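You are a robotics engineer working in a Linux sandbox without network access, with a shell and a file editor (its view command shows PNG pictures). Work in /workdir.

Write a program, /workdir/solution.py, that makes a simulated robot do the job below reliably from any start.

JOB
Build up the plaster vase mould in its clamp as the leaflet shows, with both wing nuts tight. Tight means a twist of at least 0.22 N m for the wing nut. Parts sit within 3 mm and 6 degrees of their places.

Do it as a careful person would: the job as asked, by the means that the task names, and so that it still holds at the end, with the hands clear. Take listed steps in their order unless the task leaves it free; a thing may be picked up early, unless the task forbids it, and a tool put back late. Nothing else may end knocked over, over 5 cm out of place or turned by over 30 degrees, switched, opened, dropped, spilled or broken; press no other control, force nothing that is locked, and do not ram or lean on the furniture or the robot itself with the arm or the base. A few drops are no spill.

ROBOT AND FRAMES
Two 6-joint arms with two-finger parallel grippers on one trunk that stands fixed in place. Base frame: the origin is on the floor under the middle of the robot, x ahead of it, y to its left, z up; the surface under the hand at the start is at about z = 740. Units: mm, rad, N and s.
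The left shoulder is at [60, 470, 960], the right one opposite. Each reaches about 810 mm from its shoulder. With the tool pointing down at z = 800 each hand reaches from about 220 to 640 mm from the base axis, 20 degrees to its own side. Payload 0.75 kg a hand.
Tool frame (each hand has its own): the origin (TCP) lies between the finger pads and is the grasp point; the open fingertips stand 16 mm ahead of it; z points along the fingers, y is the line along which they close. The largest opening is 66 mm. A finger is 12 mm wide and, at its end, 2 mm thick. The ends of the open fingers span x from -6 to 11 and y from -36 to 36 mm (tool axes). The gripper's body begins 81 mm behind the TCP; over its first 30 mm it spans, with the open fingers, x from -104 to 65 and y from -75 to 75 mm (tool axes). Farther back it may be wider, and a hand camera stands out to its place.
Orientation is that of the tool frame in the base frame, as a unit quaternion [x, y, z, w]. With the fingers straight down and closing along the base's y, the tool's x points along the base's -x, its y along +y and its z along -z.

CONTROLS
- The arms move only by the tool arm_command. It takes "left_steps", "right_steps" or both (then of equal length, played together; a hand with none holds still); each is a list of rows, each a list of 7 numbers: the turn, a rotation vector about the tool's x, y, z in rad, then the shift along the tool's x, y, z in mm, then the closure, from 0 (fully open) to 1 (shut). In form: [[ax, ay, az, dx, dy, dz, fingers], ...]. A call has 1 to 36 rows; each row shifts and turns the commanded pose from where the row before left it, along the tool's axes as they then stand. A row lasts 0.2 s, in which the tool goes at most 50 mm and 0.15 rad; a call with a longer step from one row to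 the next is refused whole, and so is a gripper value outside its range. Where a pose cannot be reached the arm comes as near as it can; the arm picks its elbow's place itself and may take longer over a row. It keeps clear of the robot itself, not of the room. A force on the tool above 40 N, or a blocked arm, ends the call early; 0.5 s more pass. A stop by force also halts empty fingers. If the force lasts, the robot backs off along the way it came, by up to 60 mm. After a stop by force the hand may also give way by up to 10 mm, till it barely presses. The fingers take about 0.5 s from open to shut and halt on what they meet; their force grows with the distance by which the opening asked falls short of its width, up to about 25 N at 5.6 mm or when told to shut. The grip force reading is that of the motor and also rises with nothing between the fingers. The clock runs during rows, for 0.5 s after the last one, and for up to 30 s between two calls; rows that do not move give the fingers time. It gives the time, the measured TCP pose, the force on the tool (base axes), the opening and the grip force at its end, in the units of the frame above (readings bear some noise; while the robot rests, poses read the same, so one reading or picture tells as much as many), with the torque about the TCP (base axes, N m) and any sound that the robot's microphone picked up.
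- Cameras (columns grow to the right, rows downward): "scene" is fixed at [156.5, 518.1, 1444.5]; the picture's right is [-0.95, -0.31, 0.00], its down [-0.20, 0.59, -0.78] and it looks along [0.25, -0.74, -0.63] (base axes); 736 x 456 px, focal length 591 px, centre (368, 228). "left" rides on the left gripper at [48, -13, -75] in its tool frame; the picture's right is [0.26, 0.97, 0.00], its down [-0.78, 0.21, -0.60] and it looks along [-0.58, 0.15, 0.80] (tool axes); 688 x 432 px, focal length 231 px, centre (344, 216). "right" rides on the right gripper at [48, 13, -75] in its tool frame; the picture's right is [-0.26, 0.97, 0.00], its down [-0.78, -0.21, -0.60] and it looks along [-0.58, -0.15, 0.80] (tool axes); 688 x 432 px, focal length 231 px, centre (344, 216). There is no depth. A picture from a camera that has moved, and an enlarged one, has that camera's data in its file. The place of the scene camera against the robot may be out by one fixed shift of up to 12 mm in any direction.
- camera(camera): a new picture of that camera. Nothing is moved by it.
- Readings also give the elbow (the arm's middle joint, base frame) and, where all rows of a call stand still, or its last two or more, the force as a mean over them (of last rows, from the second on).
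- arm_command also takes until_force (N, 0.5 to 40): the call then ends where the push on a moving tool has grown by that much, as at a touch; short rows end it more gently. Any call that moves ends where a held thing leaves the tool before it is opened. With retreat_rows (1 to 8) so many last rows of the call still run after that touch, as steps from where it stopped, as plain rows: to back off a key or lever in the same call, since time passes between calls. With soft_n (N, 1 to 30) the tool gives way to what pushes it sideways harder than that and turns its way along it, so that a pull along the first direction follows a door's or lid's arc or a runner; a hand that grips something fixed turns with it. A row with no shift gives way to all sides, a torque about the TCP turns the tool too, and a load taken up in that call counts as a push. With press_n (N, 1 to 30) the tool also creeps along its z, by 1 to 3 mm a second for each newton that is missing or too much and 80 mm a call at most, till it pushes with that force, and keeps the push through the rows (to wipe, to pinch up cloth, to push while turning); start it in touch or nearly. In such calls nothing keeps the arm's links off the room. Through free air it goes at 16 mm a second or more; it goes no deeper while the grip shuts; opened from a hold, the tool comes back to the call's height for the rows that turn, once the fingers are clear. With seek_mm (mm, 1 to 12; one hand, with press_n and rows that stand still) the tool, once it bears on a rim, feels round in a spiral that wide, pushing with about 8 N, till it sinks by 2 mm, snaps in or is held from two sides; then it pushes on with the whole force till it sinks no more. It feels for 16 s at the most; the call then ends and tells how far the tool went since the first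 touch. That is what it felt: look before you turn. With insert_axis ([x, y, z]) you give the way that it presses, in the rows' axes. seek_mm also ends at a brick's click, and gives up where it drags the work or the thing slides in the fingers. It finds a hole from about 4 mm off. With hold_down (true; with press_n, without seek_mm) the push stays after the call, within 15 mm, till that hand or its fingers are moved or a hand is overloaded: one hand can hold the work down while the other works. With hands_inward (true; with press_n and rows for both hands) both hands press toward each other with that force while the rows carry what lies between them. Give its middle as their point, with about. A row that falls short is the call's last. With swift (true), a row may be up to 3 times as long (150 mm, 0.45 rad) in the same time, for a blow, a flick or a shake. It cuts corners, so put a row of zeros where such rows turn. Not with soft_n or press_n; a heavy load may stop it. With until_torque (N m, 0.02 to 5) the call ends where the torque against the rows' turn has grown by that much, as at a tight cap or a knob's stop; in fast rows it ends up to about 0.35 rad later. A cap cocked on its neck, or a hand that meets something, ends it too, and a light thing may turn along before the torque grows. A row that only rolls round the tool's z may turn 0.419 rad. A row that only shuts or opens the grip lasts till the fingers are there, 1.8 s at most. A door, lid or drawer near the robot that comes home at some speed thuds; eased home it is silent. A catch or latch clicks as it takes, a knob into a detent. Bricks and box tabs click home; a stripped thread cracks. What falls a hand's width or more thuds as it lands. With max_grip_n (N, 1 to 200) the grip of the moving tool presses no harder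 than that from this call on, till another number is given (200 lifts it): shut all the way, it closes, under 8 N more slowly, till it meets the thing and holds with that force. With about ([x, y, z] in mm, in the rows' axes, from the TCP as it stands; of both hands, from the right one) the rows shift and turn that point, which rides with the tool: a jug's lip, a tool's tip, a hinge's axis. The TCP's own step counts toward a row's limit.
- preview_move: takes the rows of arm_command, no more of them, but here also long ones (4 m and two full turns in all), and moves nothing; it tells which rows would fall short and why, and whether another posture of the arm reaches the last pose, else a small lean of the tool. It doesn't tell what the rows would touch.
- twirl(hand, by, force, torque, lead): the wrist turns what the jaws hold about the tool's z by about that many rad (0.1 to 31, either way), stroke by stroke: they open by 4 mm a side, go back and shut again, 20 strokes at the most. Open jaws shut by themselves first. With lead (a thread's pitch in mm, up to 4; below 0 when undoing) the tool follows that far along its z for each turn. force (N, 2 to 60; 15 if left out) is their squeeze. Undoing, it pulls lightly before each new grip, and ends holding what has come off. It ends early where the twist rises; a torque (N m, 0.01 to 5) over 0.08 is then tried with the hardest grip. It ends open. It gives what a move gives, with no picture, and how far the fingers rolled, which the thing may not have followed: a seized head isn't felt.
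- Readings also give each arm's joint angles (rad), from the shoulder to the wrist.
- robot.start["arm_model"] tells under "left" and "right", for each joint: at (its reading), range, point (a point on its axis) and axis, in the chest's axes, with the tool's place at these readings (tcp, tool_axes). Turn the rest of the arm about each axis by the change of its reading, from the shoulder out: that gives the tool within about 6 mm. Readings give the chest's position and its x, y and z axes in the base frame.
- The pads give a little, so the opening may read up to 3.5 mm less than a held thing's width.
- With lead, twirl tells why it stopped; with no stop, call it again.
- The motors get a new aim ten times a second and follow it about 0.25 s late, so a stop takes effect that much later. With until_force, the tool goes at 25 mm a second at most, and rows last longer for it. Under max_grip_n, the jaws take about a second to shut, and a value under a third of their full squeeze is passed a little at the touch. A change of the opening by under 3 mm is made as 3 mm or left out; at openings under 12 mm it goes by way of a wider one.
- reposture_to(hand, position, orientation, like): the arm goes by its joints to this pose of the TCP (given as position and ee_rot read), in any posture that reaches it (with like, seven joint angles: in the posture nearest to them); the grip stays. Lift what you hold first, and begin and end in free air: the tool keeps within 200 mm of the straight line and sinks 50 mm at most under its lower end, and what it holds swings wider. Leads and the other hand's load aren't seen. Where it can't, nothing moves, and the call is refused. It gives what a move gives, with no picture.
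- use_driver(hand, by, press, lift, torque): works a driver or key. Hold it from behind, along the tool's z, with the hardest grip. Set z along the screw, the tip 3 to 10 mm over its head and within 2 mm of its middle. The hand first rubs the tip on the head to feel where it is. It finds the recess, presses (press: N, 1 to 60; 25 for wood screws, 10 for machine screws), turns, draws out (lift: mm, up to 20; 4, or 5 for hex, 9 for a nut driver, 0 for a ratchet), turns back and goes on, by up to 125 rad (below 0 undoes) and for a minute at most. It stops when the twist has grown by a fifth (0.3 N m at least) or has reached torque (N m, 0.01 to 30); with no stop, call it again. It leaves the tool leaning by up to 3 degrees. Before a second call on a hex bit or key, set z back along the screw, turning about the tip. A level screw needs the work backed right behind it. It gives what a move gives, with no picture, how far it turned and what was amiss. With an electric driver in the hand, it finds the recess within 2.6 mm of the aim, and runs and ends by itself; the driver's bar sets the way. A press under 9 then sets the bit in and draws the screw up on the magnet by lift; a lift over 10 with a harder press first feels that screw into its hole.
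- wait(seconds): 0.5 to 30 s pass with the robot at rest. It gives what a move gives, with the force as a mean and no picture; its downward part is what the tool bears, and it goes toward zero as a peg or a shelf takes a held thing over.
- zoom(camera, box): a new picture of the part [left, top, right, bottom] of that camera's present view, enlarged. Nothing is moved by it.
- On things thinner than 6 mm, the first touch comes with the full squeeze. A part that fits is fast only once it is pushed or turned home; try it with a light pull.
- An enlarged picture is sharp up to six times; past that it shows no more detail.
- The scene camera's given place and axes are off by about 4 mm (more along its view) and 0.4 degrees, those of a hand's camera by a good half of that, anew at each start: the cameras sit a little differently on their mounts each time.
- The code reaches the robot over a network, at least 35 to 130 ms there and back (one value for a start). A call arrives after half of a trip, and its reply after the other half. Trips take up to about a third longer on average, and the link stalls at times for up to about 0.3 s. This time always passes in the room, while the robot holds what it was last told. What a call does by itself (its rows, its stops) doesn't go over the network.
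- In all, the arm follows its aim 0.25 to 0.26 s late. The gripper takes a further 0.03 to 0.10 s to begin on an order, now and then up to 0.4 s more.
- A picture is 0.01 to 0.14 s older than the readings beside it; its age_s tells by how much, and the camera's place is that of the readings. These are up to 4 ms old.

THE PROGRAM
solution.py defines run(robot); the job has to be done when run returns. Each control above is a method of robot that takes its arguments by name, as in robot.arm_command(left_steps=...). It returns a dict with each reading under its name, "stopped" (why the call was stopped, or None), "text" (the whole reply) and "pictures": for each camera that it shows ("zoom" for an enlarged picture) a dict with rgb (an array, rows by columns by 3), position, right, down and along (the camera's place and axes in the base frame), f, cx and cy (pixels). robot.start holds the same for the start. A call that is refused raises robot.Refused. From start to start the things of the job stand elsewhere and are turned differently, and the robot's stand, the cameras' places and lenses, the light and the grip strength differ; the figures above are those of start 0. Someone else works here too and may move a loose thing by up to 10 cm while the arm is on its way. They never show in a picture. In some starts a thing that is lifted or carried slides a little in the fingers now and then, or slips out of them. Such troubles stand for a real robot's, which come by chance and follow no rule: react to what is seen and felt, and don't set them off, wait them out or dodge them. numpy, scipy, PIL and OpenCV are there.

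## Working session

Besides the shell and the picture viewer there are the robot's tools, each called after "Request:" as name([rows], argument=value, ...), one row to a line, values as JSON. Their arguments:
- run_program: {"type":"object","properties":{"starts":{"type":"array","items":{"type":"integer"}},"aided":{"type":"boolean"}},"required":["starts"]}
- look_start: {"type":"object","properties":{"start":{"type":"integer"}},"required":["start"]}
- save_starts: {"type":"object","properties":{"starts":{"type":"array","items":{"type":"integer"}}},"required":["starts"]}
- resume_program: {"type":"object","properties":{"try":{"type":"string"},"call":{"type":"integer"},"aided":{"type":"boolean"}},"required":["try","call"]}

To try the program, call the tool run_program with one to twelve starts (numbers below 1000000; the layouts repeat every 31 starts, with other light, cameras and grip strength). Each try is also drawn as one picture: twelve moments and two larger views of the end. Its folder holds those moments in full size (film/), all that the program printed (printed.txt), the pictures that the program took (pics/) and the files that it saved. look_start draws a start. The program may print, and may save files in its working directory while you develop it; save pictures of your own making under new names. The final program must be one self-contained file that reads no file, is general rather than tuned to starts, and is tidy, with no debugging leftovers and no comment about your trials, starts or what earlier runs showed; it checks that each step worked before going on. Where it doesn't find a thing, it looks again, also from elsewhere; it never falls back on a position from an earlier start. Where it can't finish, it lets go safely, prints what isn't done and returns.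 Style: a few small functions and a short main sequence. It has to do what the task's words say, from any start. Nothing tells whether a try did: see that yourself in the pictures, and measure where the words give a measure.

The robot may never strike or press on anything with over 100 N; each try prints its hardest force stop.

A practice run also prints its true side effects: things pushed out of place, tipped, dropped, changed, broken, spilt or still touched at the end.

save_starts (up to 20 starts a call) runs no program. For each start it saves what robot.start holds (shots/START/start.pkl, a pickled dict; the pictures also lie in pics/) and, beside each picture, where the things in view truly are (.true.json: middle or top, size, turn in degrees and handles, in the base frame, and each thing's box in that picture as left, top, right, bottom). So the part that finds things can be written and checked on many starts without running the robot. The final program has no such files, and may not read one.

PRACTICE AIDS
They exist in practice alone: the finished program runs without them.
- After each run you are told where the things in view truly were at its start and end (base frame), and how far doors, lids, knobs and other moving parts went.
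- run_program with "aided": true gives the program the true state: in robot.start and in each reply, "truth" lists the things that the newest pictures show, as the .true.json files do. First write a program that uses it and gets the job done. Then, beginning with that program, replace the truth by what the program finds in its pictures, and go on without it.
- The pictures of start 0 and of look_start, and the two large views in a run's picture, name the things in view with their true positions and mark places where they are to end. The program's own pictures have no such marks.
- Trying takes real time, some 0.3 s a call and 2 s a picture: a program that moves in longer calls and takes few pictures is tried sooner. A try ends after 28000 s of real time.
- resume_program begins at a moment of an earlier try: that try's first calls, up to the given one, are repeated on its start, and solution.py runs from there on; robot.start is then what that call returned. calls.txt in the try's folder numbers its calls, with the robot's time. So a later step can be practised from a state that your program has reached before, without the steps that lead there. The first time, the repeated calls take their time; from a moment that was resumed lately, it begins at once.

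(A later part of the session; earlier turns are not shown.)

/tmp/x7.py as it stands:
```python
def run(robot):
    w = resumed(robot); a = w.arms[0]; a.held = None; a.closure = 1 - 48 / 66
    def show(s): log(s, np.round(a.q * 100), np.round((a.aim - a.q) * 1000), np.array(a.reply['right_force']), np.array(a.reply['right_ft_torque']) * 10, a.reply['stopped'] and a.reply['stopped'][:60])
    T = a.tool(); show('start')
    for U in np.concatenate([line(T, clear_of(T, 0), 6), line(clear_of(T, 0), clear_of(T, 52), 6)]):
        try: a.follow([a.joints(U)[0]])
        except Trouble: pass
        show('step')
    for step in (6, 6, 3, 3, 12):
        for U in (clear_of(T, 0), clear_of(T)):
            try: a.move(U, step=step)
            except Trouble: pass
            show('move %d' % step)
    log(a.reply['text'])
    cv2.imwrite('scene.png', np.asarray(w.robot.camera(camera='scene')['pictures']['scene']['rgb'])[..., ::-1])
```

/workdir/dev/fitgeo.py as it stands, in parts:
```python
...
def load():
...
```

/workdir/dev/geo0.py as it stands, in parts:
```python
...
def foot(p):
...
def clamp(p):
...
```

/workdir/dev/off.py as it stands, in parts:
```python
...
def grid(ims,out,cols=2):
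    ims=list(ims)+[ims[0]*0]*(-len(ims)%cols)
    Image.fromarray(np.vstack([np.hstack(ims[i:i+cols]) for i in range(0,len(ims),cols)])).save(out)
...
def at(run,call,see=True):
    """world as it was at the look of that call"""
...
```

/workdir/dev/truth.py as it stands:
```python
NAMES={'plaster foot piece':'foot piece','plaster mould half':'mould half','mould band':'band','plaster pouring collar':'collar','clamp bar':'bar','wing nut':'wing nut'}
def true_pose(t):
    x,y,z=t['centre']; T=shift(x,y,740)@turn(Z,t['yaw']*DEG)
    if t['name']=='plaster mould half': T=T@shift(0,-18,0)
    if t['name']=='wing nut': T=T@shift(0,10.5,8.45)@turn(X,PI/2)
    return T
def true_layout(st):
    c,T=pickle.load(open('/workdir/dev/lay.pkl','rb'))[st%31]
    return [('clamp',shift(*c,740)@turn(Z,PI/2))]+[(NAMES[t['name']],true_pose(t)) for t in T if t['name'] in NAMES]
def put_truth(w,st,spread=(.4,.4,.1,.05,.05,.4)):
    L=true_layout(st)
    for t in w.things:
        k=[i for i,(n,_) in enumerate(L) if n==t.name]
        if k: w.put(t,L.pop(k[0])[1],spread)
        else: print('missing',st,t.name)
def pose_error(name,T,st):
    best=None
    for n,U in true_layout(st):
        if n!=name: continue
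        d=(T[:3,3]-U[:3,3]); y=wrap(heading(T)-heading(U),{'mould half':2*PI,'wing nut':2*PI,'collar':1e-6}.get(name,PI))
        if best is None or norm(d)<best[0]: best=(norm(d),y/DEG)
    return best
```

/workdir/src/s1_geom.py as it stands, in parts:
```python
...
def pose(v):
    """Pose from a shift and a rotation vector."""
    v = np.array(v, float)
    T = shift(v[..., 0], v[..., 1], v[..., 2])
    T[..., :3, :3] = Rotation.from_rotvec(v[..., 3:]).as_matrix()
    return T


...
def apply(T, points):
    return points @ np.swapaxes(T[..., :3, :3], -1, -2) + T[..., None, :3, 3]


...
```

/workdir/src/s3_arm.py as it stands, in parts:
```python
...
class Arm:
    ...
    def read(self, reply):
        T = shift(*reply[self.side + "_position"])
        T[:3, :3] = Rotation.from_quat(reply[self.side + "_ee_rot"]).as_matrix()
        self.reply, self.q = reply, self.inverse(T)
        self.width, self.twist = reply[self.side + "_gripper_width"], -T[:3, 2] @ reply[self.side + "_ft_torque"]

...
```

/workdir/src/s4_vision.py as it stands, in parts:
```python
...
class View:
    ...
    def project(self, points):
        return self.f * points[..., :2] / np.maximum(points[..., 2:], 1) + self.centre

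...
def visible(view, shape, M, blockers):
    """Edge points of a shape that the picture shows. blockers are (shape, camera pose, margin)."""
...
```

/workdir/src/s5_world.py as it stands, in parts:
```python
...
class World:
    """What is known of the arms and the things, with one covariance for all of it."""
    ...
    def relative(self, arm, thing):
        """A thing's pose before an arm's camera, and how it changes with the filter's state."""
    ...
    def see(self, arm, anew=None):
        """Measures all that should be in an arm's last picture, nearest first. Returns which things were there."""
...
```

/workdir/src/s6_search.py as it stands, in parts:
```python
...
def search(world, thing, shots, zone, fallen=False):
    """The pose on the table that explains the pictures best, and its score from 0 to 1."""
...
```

```bash
cd /workdir && sed -n 330,600p src/s8*.py; cat dev/harness.py dev/x1.py dev/off.py dev/sub.py
```

```text
    its place, and at seat.throat it has to be within seat.slack."""
    thing, seat, gap = arm.held, arm.held.seat, finger_gap(world, arm)
    place, aside = inv(seat.on()) @ goal, max(seat.aside, gap)
    underside = thing.shape.wire[thing.shape.wire[:, 2] < thing.shape.low[2] + .1]

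    def target(up, out):
        return shift(z=up) @ seat.on() @ place @ shift(y=out) @ inv(thing.pose)

    def heights():
        return apply(inv(seat.on() @ place) @ world.where(thing), underside)[:, 2]

    def sink_to(height):
        arm.sink(heights().mean() - height)
        world.jostle(.6)
        check_hold(world, arm)

    carry(world, arm, target(seat.rim + 22, aside + 3 * seat.aside) @ thing.pose)
    for guess in shift(*np.vstack([np.zeros((2, 3)), ring(2.5 * seat.slack, 0, n=5)[[0, 2, 4, 1, 3]]]).T):
        line_up(world, arm, lambda: guess @ target(seat.throat, aside))
        if thing in world.nuts:
            if start_thread(world, arm):
                return leave_in_place(world, arm)
        else:
            sink_to(max(2, seat.rim - 9))
            if heights().mean() < seat.rim - 3 and heights().max() < seat.rim - 1:
                if not gap:
                    arm.move(target(3, 0), step=2, touching=True)
                    arm.trim(target(3, 0), thing.pose[:3, 3], [.7, .7, 2.5, .02, .02, .015], 5)
                sink_to(-1.5)
                if heights().mean() < 3.5:
                    return leave_in_place(world, arm, cramped=gap > 0)
        arm.move(shift(z=max(0, seat.rim + 8 - heights().mean())) @ arm.tool(), touching=True)
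    raise Trouble(f"the {thing.name} does not go into its place")


def leave_in_place(world, arm, cramped=False):
    """Lets go of a thing in its seat. Where it is cramped, the hand first stops pressing, so that it does not drop."""
    if cramped:
        arm.follow(arm.raised(arm.q, [.3]), touching=True)
    world.jostle(1.5 if arm.held in world.halves else .5)
    world.put(arm.held, world.where(arm.held), [1.5, 1.5, 1.5, 1, 1, 2])
    arm.held.placed = True
    let_go(arm, arm.width + (4 if cramped else 12))


def pushes(opening):
    """Tool poses that touch the back of a half low down, with nothing but a fingertip."""
    angles = np.arange(12) * PI / 6
    leans = turn(Z, angles)[:, None] @ turn(Y, np.array([20, 30, 40, 48]) * DEG)
    T = (leans[:, :, None] @ turn(Z, angles) @ turn(Y, PI) @ shift(z=-16.44)).reshape(-1, 4, 4)
    _, y, z = np.moveaxis(apply(T, finger_shape(opening).wire), -1, 0)
    tip, rest = np.where(z < 8, y, np.inf).min(1), np.where((z > 15) & (z < 80), y, np.inf).min(1)
    return (shift(0, 40 - tip, 9 - z.min(1)) @ T)[rest > tip + 1]


def push_home(world, half, gap):
    """Pushes a half along the foot piece up to its place. Returns whether a hand could get behind it."""
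    def tool(push, out):
        return misfit(half)[0] @ shift(y=out) @ push

    others, ways_in = obstacles(world), pushes(14)
    options = [(cost, arm, push) for arm in world.arms for cost, push in
               zip(strain(arm, tool(ways_in, 0)) + strain(arm, tool(ways_in, gap + 12)), ways_in) if cost < np.inf]
    options = [(cost + 3 * crowding(arm, 14, tool(push, gap + 12), others, others), arm, push)
               for cost, arm, push in sorted(options, key=lambda option: option[0])[:60]]
    cost, arm, push = min(options, key=lambda option: option[0], default=(np.inf,) * 3)
    if cost < np.inf:
        call_up(world, arm)
        arm.closure = 1 - 14 / OPEN
        travel(world, arm, clear_of(tool(push, gap + 12), 20))
        look(world, arm)
        arm.move(tool(push, gap + 10), step=5)
        look(world, arm)
        arm.move(tool(push, 2), step=2, touching=True)
        arm.trim(tool(push, 0), np.array([0, 0, 16.44]), [.6, 3, 3, .05, .05, .05], 5)
        arm.move(tool(push, 12), clear_of(tool(push, 12), 20), step=4, touching=True)
        world.put(half, misfit(half)[0], [1, 1, .3, .3, .3, 2])
        world.jostle(2)
    return cost < np.inf


def draw_home(world, half):
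    """Takes a half with one finger in its neck, and draws it along the foot piece up to its place."""
    place, others = misfit(half)[0], obstacles(world, [half])
    loose = obstacles(world, [thing for thing in world.things if thing.placed])
    options = [(strain(arm, (half.pose @ g.pose)[None])[0] + crowding(arm, g.opening, half.pose @ g.pose, others, loose), arm, g)
               for arm in world.arms for g in GRASPS[half.name] if g.use == "final"]
    cost, arm, grasp = min(options, key=lambda option: option[0])
    if cost < np.inf and reach_for(world, arm, half, grasp):
        arm.grip(0)
        along = place[:3, 1]
        T = shift(*along * (along @ (place @ grasp.pose - arm.tool())[:3, 3])) @ arm.tool()
        arm.move(T, step=1, touching=True)
        arm.trim(T, TIPS, [.6, 2, 3, .05, .05, .03], 5)
        let_go(arm, arm.width + 12)
        world.put(half, place, [1, 1, .3, .3, .3, 2])
        world.jostle(2)


def sits(world, thing, ease):
    """Whether a thing is right in its place, a half after sliding it home. In doubt it is looked at from a second side."""
    for yaws in [(-45, 0, -80), (-80, 0, -45)] * (1 + (thing in world.halves)):
        place, off = misfit(thing)
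        gap = (inv(place) @ thing.pose)[1, 3]
        if thing in world.halves and 1.8 < gap < 22 and off[2] < 5 and not push_home(world, thing, gap):
            draw_home(world, thing)
        inspect(world, thing, yaws)
        if thing in world.nuts or (misfit(thing)[1] < [min(thing.seat.tolerance + ease, 3), 2.8, 3.5, 4]).all():
            return True
    return False


def recover(world, thing):
    """After trouble: notes whether the thing has left the fingers. It may have stayed in its seat."""
    arm = thing.holder
    if arm and arm.width < 4:
        world.put(thing, world.where(thing), [3] * 6)
        thing.placed = (misfit(thing)[1][:2] < [12, 50]).all()
        thing.pose = misfit(thing)[0] if thing.placed else None
        with contextlib.suppress(Trouble):
            let_go(arm, OPEN)


def find_plan(world, thing, ahead=()):
    with contextlib.suppress(NoWay):
        return plan(world, thing, not ahead, ahead)
    return None


def make_room(world, thing):
    """Looks afresh at a thing for which no way was found, and moves aside what blocks it."""
    if thing.holder:
        put_aside(world, thing.holder)
    elif not thing.placed:
        thing.pose = None
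    search_for_lost(world)
    if find_plan(world, thing):
        return
    loose = [t for t in world.things[1:] if t is not thing and not t.placed]
    for other in loose + world.halves[1:] * (thing is world.halves[0]):
        lay, other.pose = other.pose, None
        leg, other.pose = find_plan(world, thing), lay
        if leg and find_plan(world, other, leg.room):
            return bring(world, other, leg.room)
    raise Trouble(f"found no way to move the {thing.name}")


def bring(world, thing, ahead=()):
    """Puts a thing in its seat, unless it sits there; returns how often it was set in. If it is not its turn
    yet, only moves it clear of what will be there first (ahead), to where it can be had afterwards."""
    direct, troubles, seatings, blocked = not ahead, 0, 0, False
    for _ in range(40):
        search_for_lost(world)
        if blocked and not ahead:
            make_room(world, thing)
        try:
            if thing.placed and not ahead and sits(world, thing, abs(seatings - 1) / 2):
                return seatings
            leg = plan(world, thing, direct, ahead)
            if leg.arm is not thing.holder:
                pick(world, leg.arm, thing, leg.grasp)
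            elif leg.kind == "air":
                carry(world, leg.arm, leg.end)
            elif leg.kind == "goal":
                insert(world, leg.arm, leg.end)
                seatings += 1
            else:
                set_down(world, leg.arm, leg.end)
                if ahead:
                    return 0
            direct, blocked = direct or not (ahead or thing.holder), False
        except Slid as trouble:
            note(trouble)
        except Trouble as trouble:
            troubles, blocked = troubles + 1, isinstance(trouble, NoWay)
            recover(world, thing)
            if troubles > 7 or blocked and ahead:
                raise
            note(trouble)
            direct = not ahead and (blocked or not thing.holder or troubles % 2)
    raise Trouble(f"the {thing.name} does not get to its place")


def note(trouble):
    print("Trying again:", trouble)


# --------------------------------------------------------------- screwing

def start_thread(world, arm):
    """Turns the held nut a little way onto its rod, pressing lightly. Returns whether it then resists a pull."""
    nut = arm.held
    arm.follow(arm.raised(arm.q, -np.arange(2, 11, 2)), touching=True)
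    axis = shift(*world.where(nut)[:3, 3])
    path, possible = arm.joints(axis @ turn(Z, -np.arange(1, 11) * 6 * DEG) @ inv(axis) @ shift(z=-2) @ arm.tool())
    possible &= (abs(np.diff([arm.q, *path], axis=0)).max(1) < .3) & (path[:, 2] > min(.42, arm.q[2]))
    path = path[np.logical_and.accumulate(possible)]
    if len(path):
        arm.follow(path, touching=True)
    low = arm.tool()[2, 3]
    with contextlib.suppress(Trouble):
        arm.follow(arm.raised(arm.q, [4, 8]), touching=True)
    if arm.tool()[2, 3] > low + 3.5:
        return False
    arm.follow(arm.raised(arm.q, [-.5]), touching=True)
    return True


def fork_post(world, nut):
    """The arm, and the tilt of its hand, with which a nut is best turned."""
    tilts = turn(Z, np.arange(12) * PI / 6)[:, None] @ turn(Y, np.arange(0, 29, 2) * DEG)
    tilts = (tilts @ turn(Z, -np.arange(12) * PI / 6)[:, None]).reshape(-1, 1, 4, 4)
    T = shift(*nut.pose[:3, 3]) @ tilts @ turn(Y, PI) @ turn(Z, np.arange(4) * PI / 2) @ shift(z=-26)
    cost = np.array([strain(arm, T, .5).min(1) for arm in world.arms]) + 40 * (1 - tilts[:, 0, 2, 2])
    side, k = np.unravel_index(cost.argmin(), cost.shape)
    return world.arms[side], tilts[k, 0]


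def fork_pose(world, arm, nut, tilt):
    """The hand with its fingertips on both sides of the hub, between the wings, rolled well back."""
    height = world.bar.pose[2, 3] + 14 + 6 + 15 * np.sqrt(1 - tilt[2, 2] ** 2)
    T = shift(*nut.pose[:2, 3], height) @ tilt @ turn(Z, heading(nut.pose) + np.array([0, PI])) @ turn(Y, PI)
    T = T @ turn(Z, .25) @ shift(z=-16.44)
    return T[abs(arm.joints(T)[0][:, 5] + 1.3).argmin()]


def stroke(world, arm, nut, tilt, torque):
    """Turns a nut as far as the wrist goes, with the open fingers as a fork. Returns whether it resists with that torque."""
    arm.closure = 1 - 26 / OPEN
    travel(world, arm, fork_pose(world, arm, nut, tilt) @ shift(z=-30))
    find_again(world, arm, nut)
    T = fork_pose(world, arm, nut, tilt)
    arm.move(T @ shift(z=-18), T, step=5, touching=True)
    arm.trim(T, np.array([0, 0, 16.44]), [1.5, 1.5, 1.5, .06, .06, .15], 4)
    start, tight = arm.q[5], False
    if arm.roll(2.85 - arm.aim[5], until_torque=.15):
        while arm.aim[5] < 2.95 and not tight:
            arm.roll(.04)
            tight = arm.twist > torque
    nut.pose = nut.pose @ turn(Z, -max(0, arm.q[5] - start - .6))
    world.loosen(nut, [.3, .3, .7, .5, .5, 12])
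    arm.roll(arm.q[5] - .3 - arm.aim[5])
    arm.send([arm.aim])
    arm.move(arm.tool() @ shift(z=-30), step=6)
    return tight


def screw(world, nut, torque):
    """Runs a nut down onto the bar and tightens it. Returns whether that worked."""
    arm, tilt = fork_post(world, nut)
    call_up(world, arm)
    for _ in range(22):
        try:
            if stroke(world, arm, nut, tilt, torque):
                find_again(world, arm, nut)
                if (nut.pose - world.bar.pose)[2, 3] < 18.5:
                    return True
        except Trouble as trouble:
            note(trouble)
            if nut.pose is None:
                break
    return False


# ======================= development harness =======================
import pickle, time, os, sys, traceback
np.set_printoptions(precision=1, suppress=True, linewidth=220)
class Dbg: calls = 0; pics = 0; t0 = time.time(); f = None; truth = None; world = None
def log(*a):
    if Dbg.f is None: Dbg.f = open('log.txt', 'w')
    print('%3d' % Dbg.calls, *a, file=Dbg.f, flush=True)
class Spy:
    def __init__(s, robot): s.r = robot; s.start = robot.start; s.Refused = robot.Refused
    def __getattr__(s, name):
        f = getattr(s.r, name)
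        def g(**k):
            Dbg.calls += 1
            r = f(**k)
            if r.get('pictures'): Dbg.pic = list(r['pictures'].values())[0]
            if r.get('truth'): Dbg.truth = r['truth']
            if r.get('stopped'): log('STOPPED', name, r['stopped'])
            for l in r['text'].split('\n'):
                if 'sound' in l or 'heard' in l or 'short' in l or name in ('twirl',) and not l.startswith(('left', 'right', 'chest', 'clock')): log('TEXT', l[:200])
            return r
        return g
def fmt(v): return np.array2string(np.r_[v[:3], np.array(v[3:]) / DEG], separator=' ')
def overlay(w, arm, scale=1):
    v = arm.view; im = cv2.resize(np.uint8((v.rgb - 4).clip(0, 255)), None, fx=scale, fy=scale)
    for t in w.things:
        if t.pose is None: continue
        M = w.relative(arm, t)[0]; i = visible(v, t.shape, M, w.blockers(arm, t))
        for u in (v.project(apply(M, t.shape.points[i])) + .5) * scale - .5: cv2.circle(im, (int(u[0] * 8), int(u[1] * 8)), 4, (255, 0, 0), -1, cv2.LINE_AA, 3)
    return im
_look = look
def look(world, arm, anew=None):
    before = arm.tool(); hb = arm.held.pose.copy() if arm.held else None
    state = pickle.dumps(snapshot(world))
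    seen = _look(world, arm, anew)
    os.makedirs('ov', exist_ok=True); cv2.imwrite('ov/%03d.jpg' % Dbg.calls, overlay(world, arm)[..., ::-1]); open('ov/%03d.pkl' % Dbg.calls, 'wb').write(state)
    pickle.dump((arm.side, {**Dbg.pic, 'rgb': cv2.imencode('.png', np.asarray(Dbg.pic['rgb']))[1]}, Dbg.truth), open('ov/%03d.pic' % Dbg.calls, 'wb'))
    log('look', arm.side[0] + ' anew' * bool(anew), ' '.join('%s%s%d' % (t.name[:2], '' if s else '!', 100 * t.support) for t, s in seen.items() if s is not None), 'dtool', fmt(arm.offset(before, TIPS)),
        '' if hb is None else 'dheld' + fmt(vector(inv(hb) @ arm.held.pose)))
    return seen
def snapshot(w):
    return dict(arms=[{k: (tuple(v) if k == 'grasp' and v else v if k != 'held' or v is None else w.things.index(v)) for k, v in a.__dict__.items() if k not in ('robot', 'view', 'reply')} for a in w.arms],
                things=[{k: (v if k != 'holder' or v is None else w.arms.index(v)) for k, v in t.__dict__.items() if k not in ('shape', 'rests', 'seat')} for t in w.things],
                cov=w.covariance, last=[w.last[a] for a in w.arms], leaflet=w.leaflet, calls=Dbg.calls, order=[w.things.index(t) for t in w.halves + w.nuts])
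def restore(w, s):
    for a, d in zip(w.arms, s['arms']):
        a.__dict__.update(d); a.grasp = a.grasp and Grasp(*a.grasp[:3], *a.grasp[-2:]); a.held = None if d['held'] is None else w.things[d['held']]
    for t, d in zip(w.things, s['things']):
        t.__dict__.update(d); t.holder = None if d['holder'] is None else w.arms[d['holder']]
    w.covariance, w.leaflet, Dbg.calls = s['cov'], s.get('leaflet', shift(s.get('back', 0), -55)), s['calls']; w.last = dict(zip(w.arms, s['last']))
    order = s.get('order')
    if not order:
        far = lambda t: t.placed and not t.holder and t.pose is not None and t.pose[0, 3] - w.clamp.pose[0, 3] + 20 * t.pose[0, 1]
        order = sorted([4, 5], key=lambda i: -(far(w.things[i]) or 0)) + sorted([7, 8], key=lambda i: w.things[i].placed and w.things[i].pose[1, 3] - w.clamp.pose[1, 3])
    keep = [t.pose for t in w.things]
    for k, i in enumerate(order): w.things[i].pose = shift(-k, k)
    assign_seats(w)
    for t, p in zip(w.things, keep): t.pose = p
def traced(name, show=lambda *a, **k: '', after=lambda r, *a, **k: None, owner=None):
    f = getattr(owner, name) if owner else globals()[name]
    def g(*a, **k):
        s = show(*a, **k)
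        if s is not None: log(name.upper(), s, 't%d' % (time.time() - Dbg.t0))
        r = f(*a, **k); s = after(r, *a, **k)
        if s is not None: log(' ', name, s)
        return r
    if owner: setattr(owner, name, g)
    else: globals()[name] = g
def rel(w, t): return fmt(np.r_[(inv(w.clamp.pose) @ w.where(t))[:3, 3], vector(inv(w.clamp.pose) @ w.where(t))[3:]])
acos = lambda v: np.arccos(np.clip(v, -1, 1))
none = lambda *a, **k: None
traced('pick', lambda w, a, t, g, **k: '%s %s w%g lean %d tw %s at %s' % (a.side, t.name, g.width, acos(-entry(w.where(t), g)[2, 2]) / DEG, g.use, rel(w, t)), lambda r, w, a, t, g, **k: 'in hand vs plan ' + fmt(vector(g.pose @ t.pose)))
traced('set_down'); traced('insert'); traced('put_aside'); traced('make_room'); traced('survey'); traced('find_clamp')
traced('travel', none, lambda r, w, a, T: fmt(a.offset(T, TIPS)))
traced('locate', none, lambda r, w, t, *s: '%s %s %s' % (t.name, r, rel(w, t) if r else ''))
traced('search', none, lambda r, w, t, *a, **k: '%s %.2f %s' % (t.name, r[1], k or ''))
traced('push_home', none, lambda r, w, h, g: '%s %.1f' % (r, g)); traced('draw_home'); traced('find_leaflet', none, lambda r, w, s: fmt(vector(w.leaflet)))
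traced('leave_in_place', lambda w, a, *_, **k: rel(w, a.held) + str(a.tool()[:3, 3]), lambda r, w, a, *_, **k: ' '.join(t.name[:2] + rel(w, t) for t in w.things[1:] if t.pose is not None and norm((t.pose - w.clamp.pose)[:2, 3]) < 90))
traced('move', none, lambda r, a, *P, **k: '%s miss %s F %s' % ('touch' if k.get('touching') else '', fmt(a.offset(P[-1], a.held.pose[:3, 3] if a.held else TIPS)), np.array(a.reply[a.side + '_force'])), Arm)
traced('trim', none, lambda r, a, T, p, *_: '%s %s' % (r, fmt(a.offset(T, p))), Arm)
traced('grip', none, lambda r, a, o, *_, **k: '%g -> %.1f %.1fN %s' % (o, a.width, a.reply[a.side + '_finger_force'], a.tool()[:3, 3]), Arm)
traced('roll', none, lambda r, a, by, **k: '%.2f -> %.2f aim %.2f twist %.2f F %s' % (by, a.q[5], a.aim[5], a.twist, np.array(a.reply[a.side + '_force'])), Arm)
traced('plan', none, lambda r, w, t, *a: '%s %s %s w%g lean %d t%d' % (r[0].side, r[3], r[1].use, r[1].width, acos(-(r[2] @ r[1].pose)[2, 2]) / DEG, time.time() - Dbg.t0))
traced('sits', none, lambda r, w, t, *a: '%s %s %s' % (t.name, r, misfit(t)[1]))
traced('inspect', none, lambda r, w, t, *y: '%s %s %s s%.2f' % (t.name, rel(w, t), misfit(t)[1], t.support)); traced('carry'); traced('draw_out')
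traced('sink', none, lambda r, a, d: '%.1f %s F %s' % (d, rel(Dbg.world, a.held), np.array(a.reply[a.side + '_force'])), Arm)
traced('check_hold', none, lambda r, w, a, *_: '%s %s' % (r and round(r, 1), rel(w, a.held)))
traced('start_thread', after=lambda r, w, a: '%s %s' % (r, rel(w, a.held)))
traced('follow', none, lambda r, a, P, **k: None if not k.get('touching') or len(P) > 12 or not a.held or a.held.name != 'wing nut' else '%s F %s' % (rel(Dbg.world, a.held), np.array(a.reply[a.side + '_force'])), Arm)
traced('fork_post', none, lambda r, w, n: '%s %d' % (r[0].side, acos(r[1][2, 2]) / DEG))
traced('fork_pose', none, lambda r, w, a, n, t: rel(w, n))
traced('screw', lambda w, *a: save(w) or ''); traced('bring', lambda w, t, *a: save(w) or t.name)
def note(t): log('TROUBLE', t)
def save(w):
    Dbg.world = w
    pickle.dump(snapshot(w), open('state%03d.pkl' % Dbg.calls, 'wb')); log('SAVED', Dbg.calls)
_run = run
def run(robot):
    try:
        _run(Spy(robot)); log('END t%d' % (time.time() - Dbg.t0))
    except Exception:
        log(traceback.format_exc()); print(traceback.format_exc()[-100:])
_build = build
def build(w):
    Dbg.world = w
    try:
        _build(w); log('DONE')
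    except Exception:
        log('FAILED', traceback.format_exc()); raise
import pickle,sys,time,glob,os
from PIL import Image
for f in sorted(glob.glob('/workdir/src/s[0-9]*.py')): exec(compile(open(f).read(),f,'exec'))
exec(open('/workdir/dev/truth.py').read())
np.set_printoptions(precision=2,suppress=True,linewidth=200)
class Rb:
    def __init__(s,start): s.start=start
def overlay(w,arm,pic,scale=1,extra=()):
    v=View(pic); im=cv2.resize(np.asarray(pic['rgb']),None,fx=scale,fy=scale,interpolation=cv2.INTER_CUBIC)
    for t in [*w.things,w.fingers]:
        if t.pose is None: continue
        M=w.relative(arm,t)[0]; i=visible(v,t.shape,M,w.blockers(arm,t))
        for u in (v.project(apply(M,t.shape.points[i]))+.5)*scale-.5: cv2.circle(im,(int(u[0]*8),int(u[1]*8)),4,(255,0,0),-1,cv2.LINE_AA,3)
    return im
def grid(ims,out,cols=2):
    ims=list(ims)+[ims[0]*0]*(-len(ims)%cols)
    Image.fromarray(np.vstack([np.hstack(ims[i:i+cols]) for i in range(0,len(ims),cols)])).save(out)
exec(open('/workdir/dev/harness.py').read().split('_look = look')[0].split('def overlay')[0])
exec('def snapshot'+open('/workdir/dev/harness.py').read().split('def snapshot')[1].split('def traced')[0])
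import json
START=pickle.load(open('/workdir/runs/009_start1/log.pkl','rb'))['start']
def load_pic(path):
    j=json.load(open(path[:-4]+'.json')); j['rgb']=np.array(Image.open(path).convert('RGB')); return j
def at(run,call,see=True):
    """world as it was at the look of that call"""
    w=World(Rb(START)); restore(w,pickle.load(open(f'/workdir/runs/{run}/ov/{call:03d}.pkl','rb')))
    f=f'/workdir/runs/{run}/ov/{call:03d}'
    if os.path.exists(f+'.pic'):
        side,pic,w.truth=pickle.load(open(f+'.pic','rb')); pic['rgb']=cv2.imdecode(pic['rgb'],1); arm=w.arms[side=='left']
    else:
        l=[l for l in open(f'/workdir/runs/{run}/log.txt') if l.startswith('%3d look'%call)][0]; arm=w.arms[l.split()[2]=='l']
        pic=load_pic(f'/workdir/runs/{run}/pics/000_{arm.side}.png'); pic['rgb']=np.array(Image.open(f+'.jpg'))
    arm.view=View(pic); w.moved(arm)
    if see: w.see(arm)
    return w,arm,pic
def sub(f,*pairs):
    f='/workdir/'+f; s=open(f).read()
    for a,b in zip(pairs[::2],pairs[1::2]):
        assert a in s,(f,a); s=s.replace(a,b)
    open(f,'w').write(s)
def between(f,a,b,new):
    f='/workdir/'+f; s=open(f).read(); i=s.index(a); j=s.index(b,i) if b else len(s)
    open(f,'w').write(s[:i]+new+s[j:])
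```

```bash
cd /workdir && export OMP_NUM_THREADS=1 OPENBLAS_NUM_THREADS=1 && cat dev/acc.py dev/tr.py dev/sum.sh dev/crop.py dev/res.py dev/x5.py dev/x7.py && grep -n "inspect\|sits\|push_home\|LEAVE" runs/034_start43/log.txt | cut -c1-200 | head -40
```

```text
import pickle,sys,glob,re,numpy as np
# acc.py RUN... : true offsets of the stack from its places at each inspection, beside the estimate
lay=pickle.load(open('/workdir/dev/lay.pkl','rb'))
for run in sys.argv[1:]:
    st=int(run.split('start')[1]); print('==',run); log=open(f'/workdir/runs/{run}/log.txt').read().split('\n')
    last=pickle.load(open(sorted(glob.glob(f'/workdir/runs/{run}/ov/*.pic'))[-1],'rb'))[2]
    N=np.array([x['centre'][:2] for x in last if x['name']=='wing nut']); c=np.round(N.mean(0),-1)
    def row(t):
        o=[]
        for n,z in (('foot piece',772),('half',816),('band',829),('collar',863),('bar',885)):
            for x in t:
                if n in x['name'] and abs(x['centre'][2]-z)<3 and np.hypot(*(x['centre'][:2]-c))<45:
                    d=x['centre'][:2]-c; d[0]-=(n=='half')*18*np.sign(d[0]); o.append('%s%s(%d,%d)'%(n[:2],'' if n!='half' else 'F' if x['centre'][0]>c[0] else 'N',*d))
        return ' '.join(o)
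    for l in log:
        m=re.match(r' *(\d+)   inspect (foot piece|mould half|band|collar|bar) \[(.*?)\] \[(.*?)\]',l)
        if m:
            v=[float(a) for a in m[3].split()]
            print(m[1],m[2][:4],'est (%.1f,%.1f)'%(-v[1],v[0]),'off',m[4].split()[0],'|',row(pickle.load(open(f'/workdir/runs/{run}/ov/{int(m[1]):03d}.pic','rb'))[2]))
        elif re.search('push_home|DRAW_HOME',l): print(l[:40])
    print('end',row(last))
import pickle,sys,glob
# tr.py RUN name call... : truth of the named things
run,name=sys.argv[1:3]
calls=[int(c) for c in sys.argv[3:]] or sorted(int(f[-7:-4]) for f in glob.glob(f'/workdir/runs/{run}/ov/*.pic'))
last=None
for c in calls:
    s,p,t=pickle.load(open(f'/workdir/runs/{run}/ov/{c:03d}.pic','rb'))
    o=' | '.join('%s %s y%g t%g'%(x['name'][-4:],[int(v) for v in x['centre']],x['yaw'],x['tilt']) for x in t if any(n in x['name'] for n in name.split(',')))
    if o and o!=last: print(c,o); last=o
#!/bin/bash
# one line per run: parts with their calls, troubles
for d in "$@"; do echo "== $d"; awk '/ BRING | SCREW /{printf "%s %s%s ", $1, ($2=="SCREW"?"SCREW":$3), ""} / sits .*False/{printf "\n   %s\n", $0} /TROUBLE|STOPPED|TEXT|DONE|FAILED|^Trouble|Error/{if ($0 !~ /twist|torque/) printf "\n   %s\n", substr($0,1,130)}' /workdir/runs/$d/log.txt | grep -v '^ *$' | uniq; echo; done
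exec(open('/workdir/dev/off.py').read())
# usage: crop.py out name run:call ...   -> raw + overlay crops round the named thing nearest to the tool
def crop(run,call,name,half=45,scale=4):
    w,arm,pic=at(run,call)
    t=min([t for t in w.things if t.name.startswith(name) and t.pose is not None],key=lambda t:norm((w.where(t)-arm.tool())[:3,3]))
    M=w.relative(arm,t)[0]; u=arm.view.project(apply(M,t.shape.middle[None]))[0]
    half=int(max(half,1.3*t.shape.radius*231/M[2,3])); scale=180/half
    out=[]
    for im in (cv2.resize(np.asarray(pic['rgb']),None,fx=scale,fy=scale,interpolation=cv2.INTER_CUBIC),overlay(w,arm,pic,scale)):
        c=cv2.getRectSubPix(im,(360,360),tuple(map(float,u*scale))).copy(); cv2.putText(c,f'{run[-7:]}:{call} {t.support:.2f}',(3,14),0,.45,(255,255,0)); out.append(c)
    return out
if __name__=='__main__':
    ims=[]
    for a in sys.argv[3:]:
        r,c=a.split(':'); ims+=crop(r,int(c),sys.argv[2])
    grid(ims,sys.argv[1],4)
"""res.py RUN CALL: writes dev/state.py with that saved state, for resume_program"""
import pickle,sys,base64,zlib,os
import numpy as np
run,call=sys.argv[1],int(sys.argv[2])
S=pickle.load(open('/workdir/runs/009_start1/log.pkl','rb'))['start']
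S={k:v for k,v in S.items() if k not in('truth','text')}; S['pictures']={k:{a:b for a,b in v.items() if a!='rgb'} for k,v in S['pictures'].items()}
f=f'/workdir/runs/{run}/state{call:03d}.pkl'
if not os.path.exists(f): f=f'/workdir/runs/{run}/ov/{call:03d}.pkl'
blob=base64.b64encode(zlib.compress(pickle.dumps((S,pickle.load(open(f,'rb')))))).decode()
open('/workdir/dev/state.py','w').write(f'''
def resumed(robot):
    import base64, zlib, types
    S, state = pickle.loads(zlib.decompress(base64.b64decode("{blob}")))
    w = World(types.SimpleNamespace(start=S)); restore(w, state); w.robot = Spy(robot); Dbg.world = w
    for a in w.arms:
        a.robot = w.robot; q = a.q; a.read(robot.start)
        if abs(q - a.q).max() > .01: a.aim = a.q + a.sag + a.PLAY * a.way
    return w
''')
def run(robot):
    w = resumed(robot)
    try:
        if not w.foot.placed: fetch_forward(w); bring(w, w.foot)
        if not any(h.placed or h.holder for h in w.halves): fetch_forward(w)
        if not w.band.placed and not w.band.holder: close_mould(w)
        for thing in w.band, w.collar, w.bar:
            if not thing.placed: bring(w, thing)
        for nut in w.nuts:
            if not nut.placed or nut.pose[2, 3] > 894.9: fasten(w, nut, .4)
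        log('DONE t%d' % (time.time() - Dbg.t0)); print('DONE')
    except Exception:
        log('FAILED', traceback.format_exc()); print(traceback.format_exc()[-100:])
    for arm in w.arms: withdraw(w, arm)
def run(robot):
    w = resumed(robot)
    try:
        if w.halves[1].placed: bring(w, w.halves[0]); bring(w, w.halves[1])
        else: bring(w, w.halves[1]); bring(w, w.halves[0])
        log('DONE t%d' % (time.time() - Dbg.t0)); print('DONE')
    except Exception:
        log('FAILED', traceback.format_exc()); print(traceback.format_exc()[-100:])
146: 97 LEAVE_IN_PLACE [ 0.4 -0.8 18.1  0.3  0.   0.1][485.8 -73.6 793.2] t978
152:101   inspect foot piece [ 0.2 -0.8 18.1  0.  -0.1  0.2] [0.8 0.1 0.1 0.2] s0.78
153:101   sits foot piece True [0.8 0.1 0.1 0.2]
222:155 LEAVE_IN_PLACE [  -0.4   -0.4   36.2    0.2   -0.1 -179.9][505.9 -61.8 851.9] t1367
228:159   inspect mould half [  -0.3   -0.6   36.     0.1   -0.2 -179.8] [0.1 0.  0.1 0.2] s0.91
229:159   sits mould half True [0.1 0.  0.1 0.2]
266:191 LEAVE_IN_PLACE [-0.5 15.2 36.2  0.3 -0.4  0.5][453.4 -63.  851.1] t1463
277:203   push_home True 16.4
280:205   inspect mould half [-0.9 -1.9 36.1 -0.2  0.1 -0.1] [3.4 0.1 0.2 0.1] s0.76
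283:207   inspect mould half [-0.1 -0.8 35.9  0.3 -0.2 -0. ] [2.5 0.1 0.4 0. ] s0.79
286:209   inspect mould half [-0.7 -1.7 36.1 -0.   0.1 -0.1] [3.4 0.1 0.1 0.1] s0.79
289:211   inspect mould half [-0.1 -1.6 36.  -0.1 -0.2 -0.1] [3.4 0.  0.2 0.1] s0.81
290:211   sits mould half False [3.4 0.  0.2 0.1]
325:248 LEAVE_IN_PLACE [-1.2  1.2 36.4  0.3  0.5 -0. ][462.6 -79.6 854.4] t1677
331:252   inspect mould half [-0.8  0.4 36.  -0.   0.  -0. ] [1.1 0.  0.  0. ] s0.74
332:252   sits mould half True [1.1 0.  0.  0. ]
335:252   push_home False 4.0
351:267   inspect mould half [ -0.7   1.2  36.   -0.2  -0.2 179.2] [0.6 0.  0.1 0.8] s0.94
352:267   sits mould half True [0.6 0.  0.1 0.8]
391:292 LEAVE_IN_PLACE [-1.6  1.9 80.9  0.1  0.3  0.2][428.2 -78.1 840.6] t1827
397:296   inspect band [-1.3  1.4 80.5  0.  -0.   0.3] [0.6 0.  0.  0.3] s1.00
398:296   sits band True [0.6 0.  0.  0.3]
437:324 LEAVE_IN_PLACE [ -0.3   0.7 109.2  -0.   -0.2 -44.9][485.  -76.6 879.4] t1935
443:328   inspect collar [  0.    0.3 108.5  -0.   -0.  -45.3] [1.9 0.  0.  0. ] s0.82
444:328   sits collar True [1.9 0.  0.  0. ]
483:357 LEAVE_IN_PLACE [  0.4   1.  139.3   0.6  -0.1   0.1][485.7 -77.9 900.6] t2038
489:361   inspect bar [  1.4   1.1 138.5   0.1   0.    0.1] [1.8 0.  0.1 0.1] s0.99
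490:361   sits bar True [1.8 0.  0.1 0.1]
547:401 LEAVE_IN_PLACE [-82.6   0.4 158.2   0.1   0.2  45. ][ 485.1 -160.1  920.2] t2211
553:406   inspect wing nut [-81.8  -0.  159.7   0.4  -0.2  45.8] [0.2 0.7 0.5 0. ] s0.92
554:406   sits wing nut True [0.2 0.7 0.5 0. ]
762:586 LEAVE_IN_PLACE [ 81.4  -0.4 160.4  -3.7  -0.3  13.9][484.9   4.8 926.5] t2914
768:590   inspect wing nut [ 82.1  -0.2 160.4  -0.5   0.3  12.7] [0.2 1.4 0.6 0. ] s0.94
769:590   sits wing nut True [0.2 1.4 0.6 0. ]
936:755   inspect wing nut [ 81.9  -0.  152.    0.6  -0.4  57.6] [0.1 7.  0.7 0. ] s1.00
958:772   inspect wing nut [-82.1  -0.2 152.1  -0.2  -1.   88.6] [0.2 6.9 0.9 0. ] s0.95
959:772   sits wing nut True [0.2 6.9 0.9 0. ]
```

```bash
cd /workdir && export OMP_NUM_THREADS=1 OPENBLAS_NUM_THREADS=1 && cat > dev/t8.py <<'E'
exec(open('/workdir/dev/off.py').read())
import re
orig=World.blockers
def run_seq(run,calls,margin):
    def blockers(self,arm,but=None):
        out=orig(self,arm,but)
        if but is self.foot: out=[(s,N,max(m,margin) if m==.5 else m) for s,N,m in out]
        return out
    World.blockers=blockers
    for c in calls:
        w,arm,pic=at(run,c,False)
        a=(inv(w.clamp.pose)@w.foot.pose)[:2,3]
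        seen=w.see(arm)
        b=(inv(w.clamp.pose)@w.foot.pose)[:2,3]
        print(run[-7:],c,margin,a,b,seen.get(w.foot),'%.2f'%w.foot.support)
for run,lo,hi in (('034_start43',190,212),('034_start40',140,175)):
    calls=sorted(c for c in (int(f[-7:-4]) for f in glob.glob(f'/workdir/runs/{run}/ov/*.pic')) if lo<=c<=hi)
    for m in (.5,2.5): run_seq(run,calls,m)
E
python3 dev/t8.py
```

```text
start43 191 0.5 [-0.3 -0.7] [-0.3 -0.7] None 0.00
start43 198 0.5 [-0.3 -0.7] [-0.3 -0.7] None 0.00
start43 200 0.5 [-0.3 -0.7] [-0.3 -0.7] None 0.00
start43 205 0.5 [-0.3 -0.7] [-0.6  2.2] True 0.94
start43 207 0.5 [-0.6  2.2] [-0.6  2.5] True 0.98
start43 209 0.5 [-0.6  2.5] [-0.6  2.5] True 0.91
start43 211 0.5 [-0.6  2.5] [-0.6  2.6] True 0.98
start43 191 2.5 [-0.3 -0.7] [-0.3 -0.7] None 0.00
start43 198 2.5 [-0.3 -0.7] [-0.3 -0.7] None 0.00
start43 200 2.5 [-0.3 -0.7] [-0.3 -0.7] None 0.00
start43 205 2.5 [-0.3 -0.7] [-0.6 -1. ] True 1.00
start43 207 2.5 [-0.6  2.2] [-0.6  2.5] True 0.99
start43 209 2.5 [-0.6  2.5] [-0.6  2.5] True 0.89
start43 211 2.5 [-0.6  2.5] [-0.6  2.6] True 0.99
start40 141 0.5 [0.3 0.8] [0.3 0.8] None 0.00
start40 143 0.5 [0.3 0.8] [0.3 0.8] None 0.00
start40 150 0.5 [0.3 0.8] [-0.4  2.5] True 0.92
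start40 152 0.5 [-0.4  2.5] [-0.2  2.7] True 0.87
start40 154 0.5 [-0.2  2.7] [-0.3  2.8] True 0.89
start40 156 0.5 [-0.3  2.8] [-0.2  2.8] True 0.85
start40 161 0.5 [-0.2  2.8] [-0.   2.8] True 0.83
start40 163 0.5 [-0.   2.8] [0.1 2.8] True 0.88
start40 168 0.5 [0.1 2.8] [0.2 1.7] True 0.90
start40 170 0.5 [0.2 1.7] [0.2 1.5] True 0.87
start40 172 0.5 [0.2 1.5] [0.2 1.5] True 0.89
start40 174 0.5 [0.2 1.5] [0.2 1.5] True 0.89
start40 141 2.5 [0.3 0.8] [0.3 0.8] None 0.00
start40 143 2.5 [0.3 0.8] [0.3 0.8] None 0.00
start40 150 2.5 [0.3 0.8] [-0.4 -0.7] True 0.92
start40 152 2.5 [-0.4  2.5] [-0.2  2.7] True 0.87
start40 154 2.5 [-0.2  2.7] [-0.3  2.8] True 0.89
start40 156 2.5 [-0.3  2.8] [-0.2  2.8] True 0.83
start40 161 2.5 [-0.2  2.8] [-0.   2.8] True 0.87
start40 163 2.5 [-0.   2.8] [0.1 2.8] True 0.93
start40 168 2.5 [0.1 2.8] [0.2 2.7] True 0.91
start40 170 2.5 [0.2 1.7] [0.2 1.5] True 0.90
start40 172 2.5 [0.2 1.5] [0.2 1.5] None 0.00
start40 174 2.5 [0.2 1.5] [0.2 1.5] None 0.00
```

```bash
cd /workdir && export OMP_NUM_THREADS=1 OPENBLAS_NUM_THREADS=1 && cat > dev/t8.py <<'E'
exec(open('/workdir/dev/off.py').read())
import re
orig=World.blockers
def run_seq(run,margin):
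    def blockers(self,arm,but=None):
        out=orig(self,arm,but)
        if but is self.foot: out=[(s,N,max(m,margin) if m==.5 else m) for s,N,m in out]
        return out
    World.blockers=blockers
    log=open(f'/workdir/runs/{run}/log.txt').read().split('\n')
    lo=[int(l[:3]) for l in log if 'sits foot piece True' in l][0]; hi=[int(l[:3]) for l in log if 'sits collar True' in l][0]
    calls=sorted(c for c in (int(f[-7:-4]) for f in glob.glob(f'/workdir/runs/{run}/ov/*.pic')) if lo<=c<=hi)
    last=pickle.load(open(sorted(glob.glob(f'/workdir/runs/{run}/ov/*.pic'))[-1],'rb'))[2]
    N=np.array([x['centre'][:2] for x in last if x['name']=='wing nut']); ce=np.round(N.mean(0),-1)
    rel=None; o=[]
    for c in calls:
        if not any(l.startswith('%3d look'%c) and re.search(r' fo!?\d',l) for l in log): continue
        w,arm,pic=at(run,c,False)
        if rel is not None: w.foot.pose=w.clamp.pose@rel
        seen=w.see(arm)
        rel=inv(w.clamp.pose)@w.foot.pose
        tr=[x['centre'][:2]-ce for x in w.truth if x['name']=='foot piece']
        if seen.get(w.foot): o.append('%d(%.1f,%.1f|%s)'%(c,-rel[1,3],rel[0,3],'%d,%d'%tuple(tr[0]) if tr else ''))
    print(run,margin,' '.join(o),flush=True)
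for st in sys.argv[1:]: run_seq('034_start'+st,2.5)
E
(python3 dev/t8.py 43 40 34 > /tmp/a.txt &  python3 dev/t8.py 45 48 32 > /tmp/b.txt; wait); cat /tmp/a.txt /tmp/b.txt
```

```text
034_start43 2.5 101(0.6,0.2|) 130(0.6,0.3|) 132(0.6,0.4|) 141(0.6,0.3|) 143(0.7,0.3|) 145(0.7,0.2|) 147(0.7,0.2|) 150(0.8,-0.3|) 155(0.8,-0.3|) 159(0.6,-0.3|) 162(0.6,-0.2|) 164(0.6,-0.2|) 205(0.9,-0.5|) 207(0.5,-0.6|) 209(0.6,-0.6|) 211(0.5,-0.6|) 214(0.5,-0.5|) 216(0.6,-0.5|) 229(0.7,-0.7|) 235(0.7,-0.8|) 252(1.0,-1.0|) 254(1.0,-1.0|) 256(0.9,-1.0|) 267(-0.0,-1.4|) 279(-0.2,-1.3|) 296(-0.8,-1.5|) 328(-0.7,-1.5|)
034_start40 2.5 55(-0.4,-0.8|) 71(-0.3,-0.7|) 73(-0.2,-0.6|) 79(-0.2,-0.5|) 82(-0.1,-0.4|) 91(-0.7,0.4|) 95(-0.9,0.7|) 97(-0.6,0.7|) 99(-0.6,0.7|) 104(-0.5,0.7|) 107(-0.6,0.5|) 109(-0.6,0.5|) 111(-0.6,0.4|) 119(-0.7,0.4|) 126(-0.7,0.4|) 129(-0.8,0.3|) 133(-0.8,0.3|) 150(-2.5,-0.4|) 152(-2.7,-0.2|) 154(-2.8,-0.3|) 156(-2.8,-0.3|) 161(-2.8,-0.1|) 163(-2.8,0.0|) 168(-2.7,0.2|) 170(-2.5,0.2|) 177(-2.3,0.2|) 187(-1.8,-0.2|) 191(-2.6,0.2|) 193(-2.6,-0.0|) 195(-2.7,-0.1|) 204(-1.3,0.5|) 218(-1.1,0.4|) 238(-0.7,-0.8|) 253(-0.5,-0.6|) 255(-0.5,-0.4|) 257(-0.5,-0.3|) 262(-0.5,-0.2|) 266(-0.4,0.0|) 269(-0.4,0.0|) 273(-0.4,0.0|) 275(-0.5,-0.0|) 280(-0.6,-0.1|) 284(-0.3,0.2|)
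034_start34 2.5 56(-0.9,-0.9|) 61(-0.6,-0.8|) 65(-0.6,-0.9|) 69(-0.7,-0.9|) 71(-0.7,-0.9|) 75(-0.7,-0.9|) 79(-0.7,-0.8|) 81(-0.7,-0.8|) 95(-0.6,-0.8|) 101(-0.6,-0.8|) 119(-0.6,-0.8|) 122(-0.6,-0.8|) 126(-0.4,-0.7|) 131(-0.4,-0.8|) 135(-0.7,-0.8|) 140(-0.8,-0.8|) 142(-0.8,-0.8|) 147(-0.8,-0.8|) 149(-0.7,-0.9|) 156(-0.7,-0.9|) 161(-0.7,-0.9|) 163(-0.8,-1.0|) 169(-0.8,-1.0|) 175(-0.8,-1.0|) 185(-0.8,-1.0|) 189(-0.7,-1.1|) 202(-0.5,-1.1|) 204(-0.9,-1.1|) 207(-0.8,-1.0|) 209(-0.7,-1.0|) 225(-0.8,-0.9|) 236(-0.8,-0.7|) 254(-0.7,-0.7|) 307(-0.5,-0.3|)
034_start45 2.5 122(-1.2,-1.2|) 161(-1.0,-1.2|) 163(-0.9,-1.2|) 165(-0.9,-1.2|) 167(-0.3,-1.0|) 172(0.1,-0.7|) 176(-0.9,-1.0|) 181(-0.8,-0.9|) 266(-0.8,-1.0|) 268(-0.9,-1.1|) 270(-0.8,-1.3|) 272(-0.8,-1.1|) 281(-1.1,-1.3|) 293(-1.1,-1.1|) 312(-1.1,-1.1|) 341(-1.0,-1.4|)
034_start48 2.5 69(0.5,-0.4|) 88(0.7,-0.3|) 96(0.8,-0.3|) 98(0.8,-0.4|) 106(0.8,-0.3|) 108(0.8,-0.4|) 109(0.8,-0.4|) 115(0.8,-0.5|) 130(0.8,-0.5|) 134(0.9,-0.5|) 140(0.9,-0.5|) 144(0.9,-0.5|) 151(-0.0,0.6|) 155(-0.3,0.7|) 181(-0.4,0.7|) 203(-0.4,0.7|) 205(-0.4,0.8|) 213(-0.5,0.8|) 215(-0.5,0.8|) 217(-0.4,0.8|) 225(-0.4,0.8|) 228(-0.4,0.9|) 232(-0.3,1.0|) 245(0.4,0.1|) 247(0.7,0.1|) 259(0.7,0.2|) 276(1.0,0.0|) 309(1.1,0.5|)
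034_start32 2.5 80(-0.5,-1.0|) 96(-0.4,-0.8|) 98(-0.4,-0.9|) 103(-0.4,-0.9|) 117(-0.4,-1.0|) 119(-0.4,-1.0|) 121(-0.4,-1.0|) 125(-0.3,-1.0|) 129(-0.1,-0.5|) 135(0.1,-0.3|) 139(-0.1,-0.3|) 141(-0.1,-0.3|) 143(-0.0,-0.3|) 155(0.0,0.0|) 160(-0.0,0.1|) 162(-0.1,0.1|) 192(-0.0,0.1|) 194(-0.0,0.1|) 201(0.0,0.1|) 203(-0.0,0.1|) 205(-0.0,0.1|) 212(-0.1,0.0|) 214(-0.1,-0.0|) 216(-0.1,-0.0|) 224(-0.1,-0.0|) 227(-0.9,-0.8|) 231(-1.3,-0.8|) 246(0.1,-0.8|) 248(0.4,-1.0|) 260(0.4,-1.0|) 281(0.6,-1.2|) 311(0.7,-1.6|)
```

```bash
cd /workdir && export OMP_NUM_THREADS=1 OPENBLAS_NUM_THREADS=1 && cat > dev/t9.py <<'E'
exec(open('/workdir/dev/off.py').read())
orig=World.blockers
def blockers(self,arm,but=None):
    out=orig(self,arm,but)
    if but is self.foot: out=[(s,N,max(m,2.5) if m==.5 else m) for s,N,m in out]
    return out
World.blockers=blockers
ims=[]
for run,c in (('034_start40',150),('034_start43',205)):
    w,arm,pic=at(run,c,False)
    keep=inv(w.clamp.pose)@w.foot.pose
    w.see(arm); w.foot.pose=w.clamp.pose@keep
    t=w.foot; M=w.relative(arm,t)[0]; u=arm.view.project(apply(M,t.shape.middle[None]))[0]; sc=5
    im0=cv2.resize(np.asarray(pic['rgb']),None,fx=sc,fy=sc,interpolation=cv2.INTER_CUBIC); im=im0.copy()
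    i=visible(arm.view,t.shape,M,w.blockers(arm,t))
    for p in (arm.view.project(apply(M,t.shape.points[i]))+.5)*sc-.5: cv2.circle(im,(int(p[0]*8),int(p[1]*8)),8,(255,0,0),-1,cv2.LINE_AA,3)
    for x in (im0,im): ims.append(cv2.getRectSubPix(x,(600,520),tuple(map(float,u*sc))))
grid(ims,'/tmp/o.png',2)
E
python3 dev/t9.py
```

```text
(no output)
```

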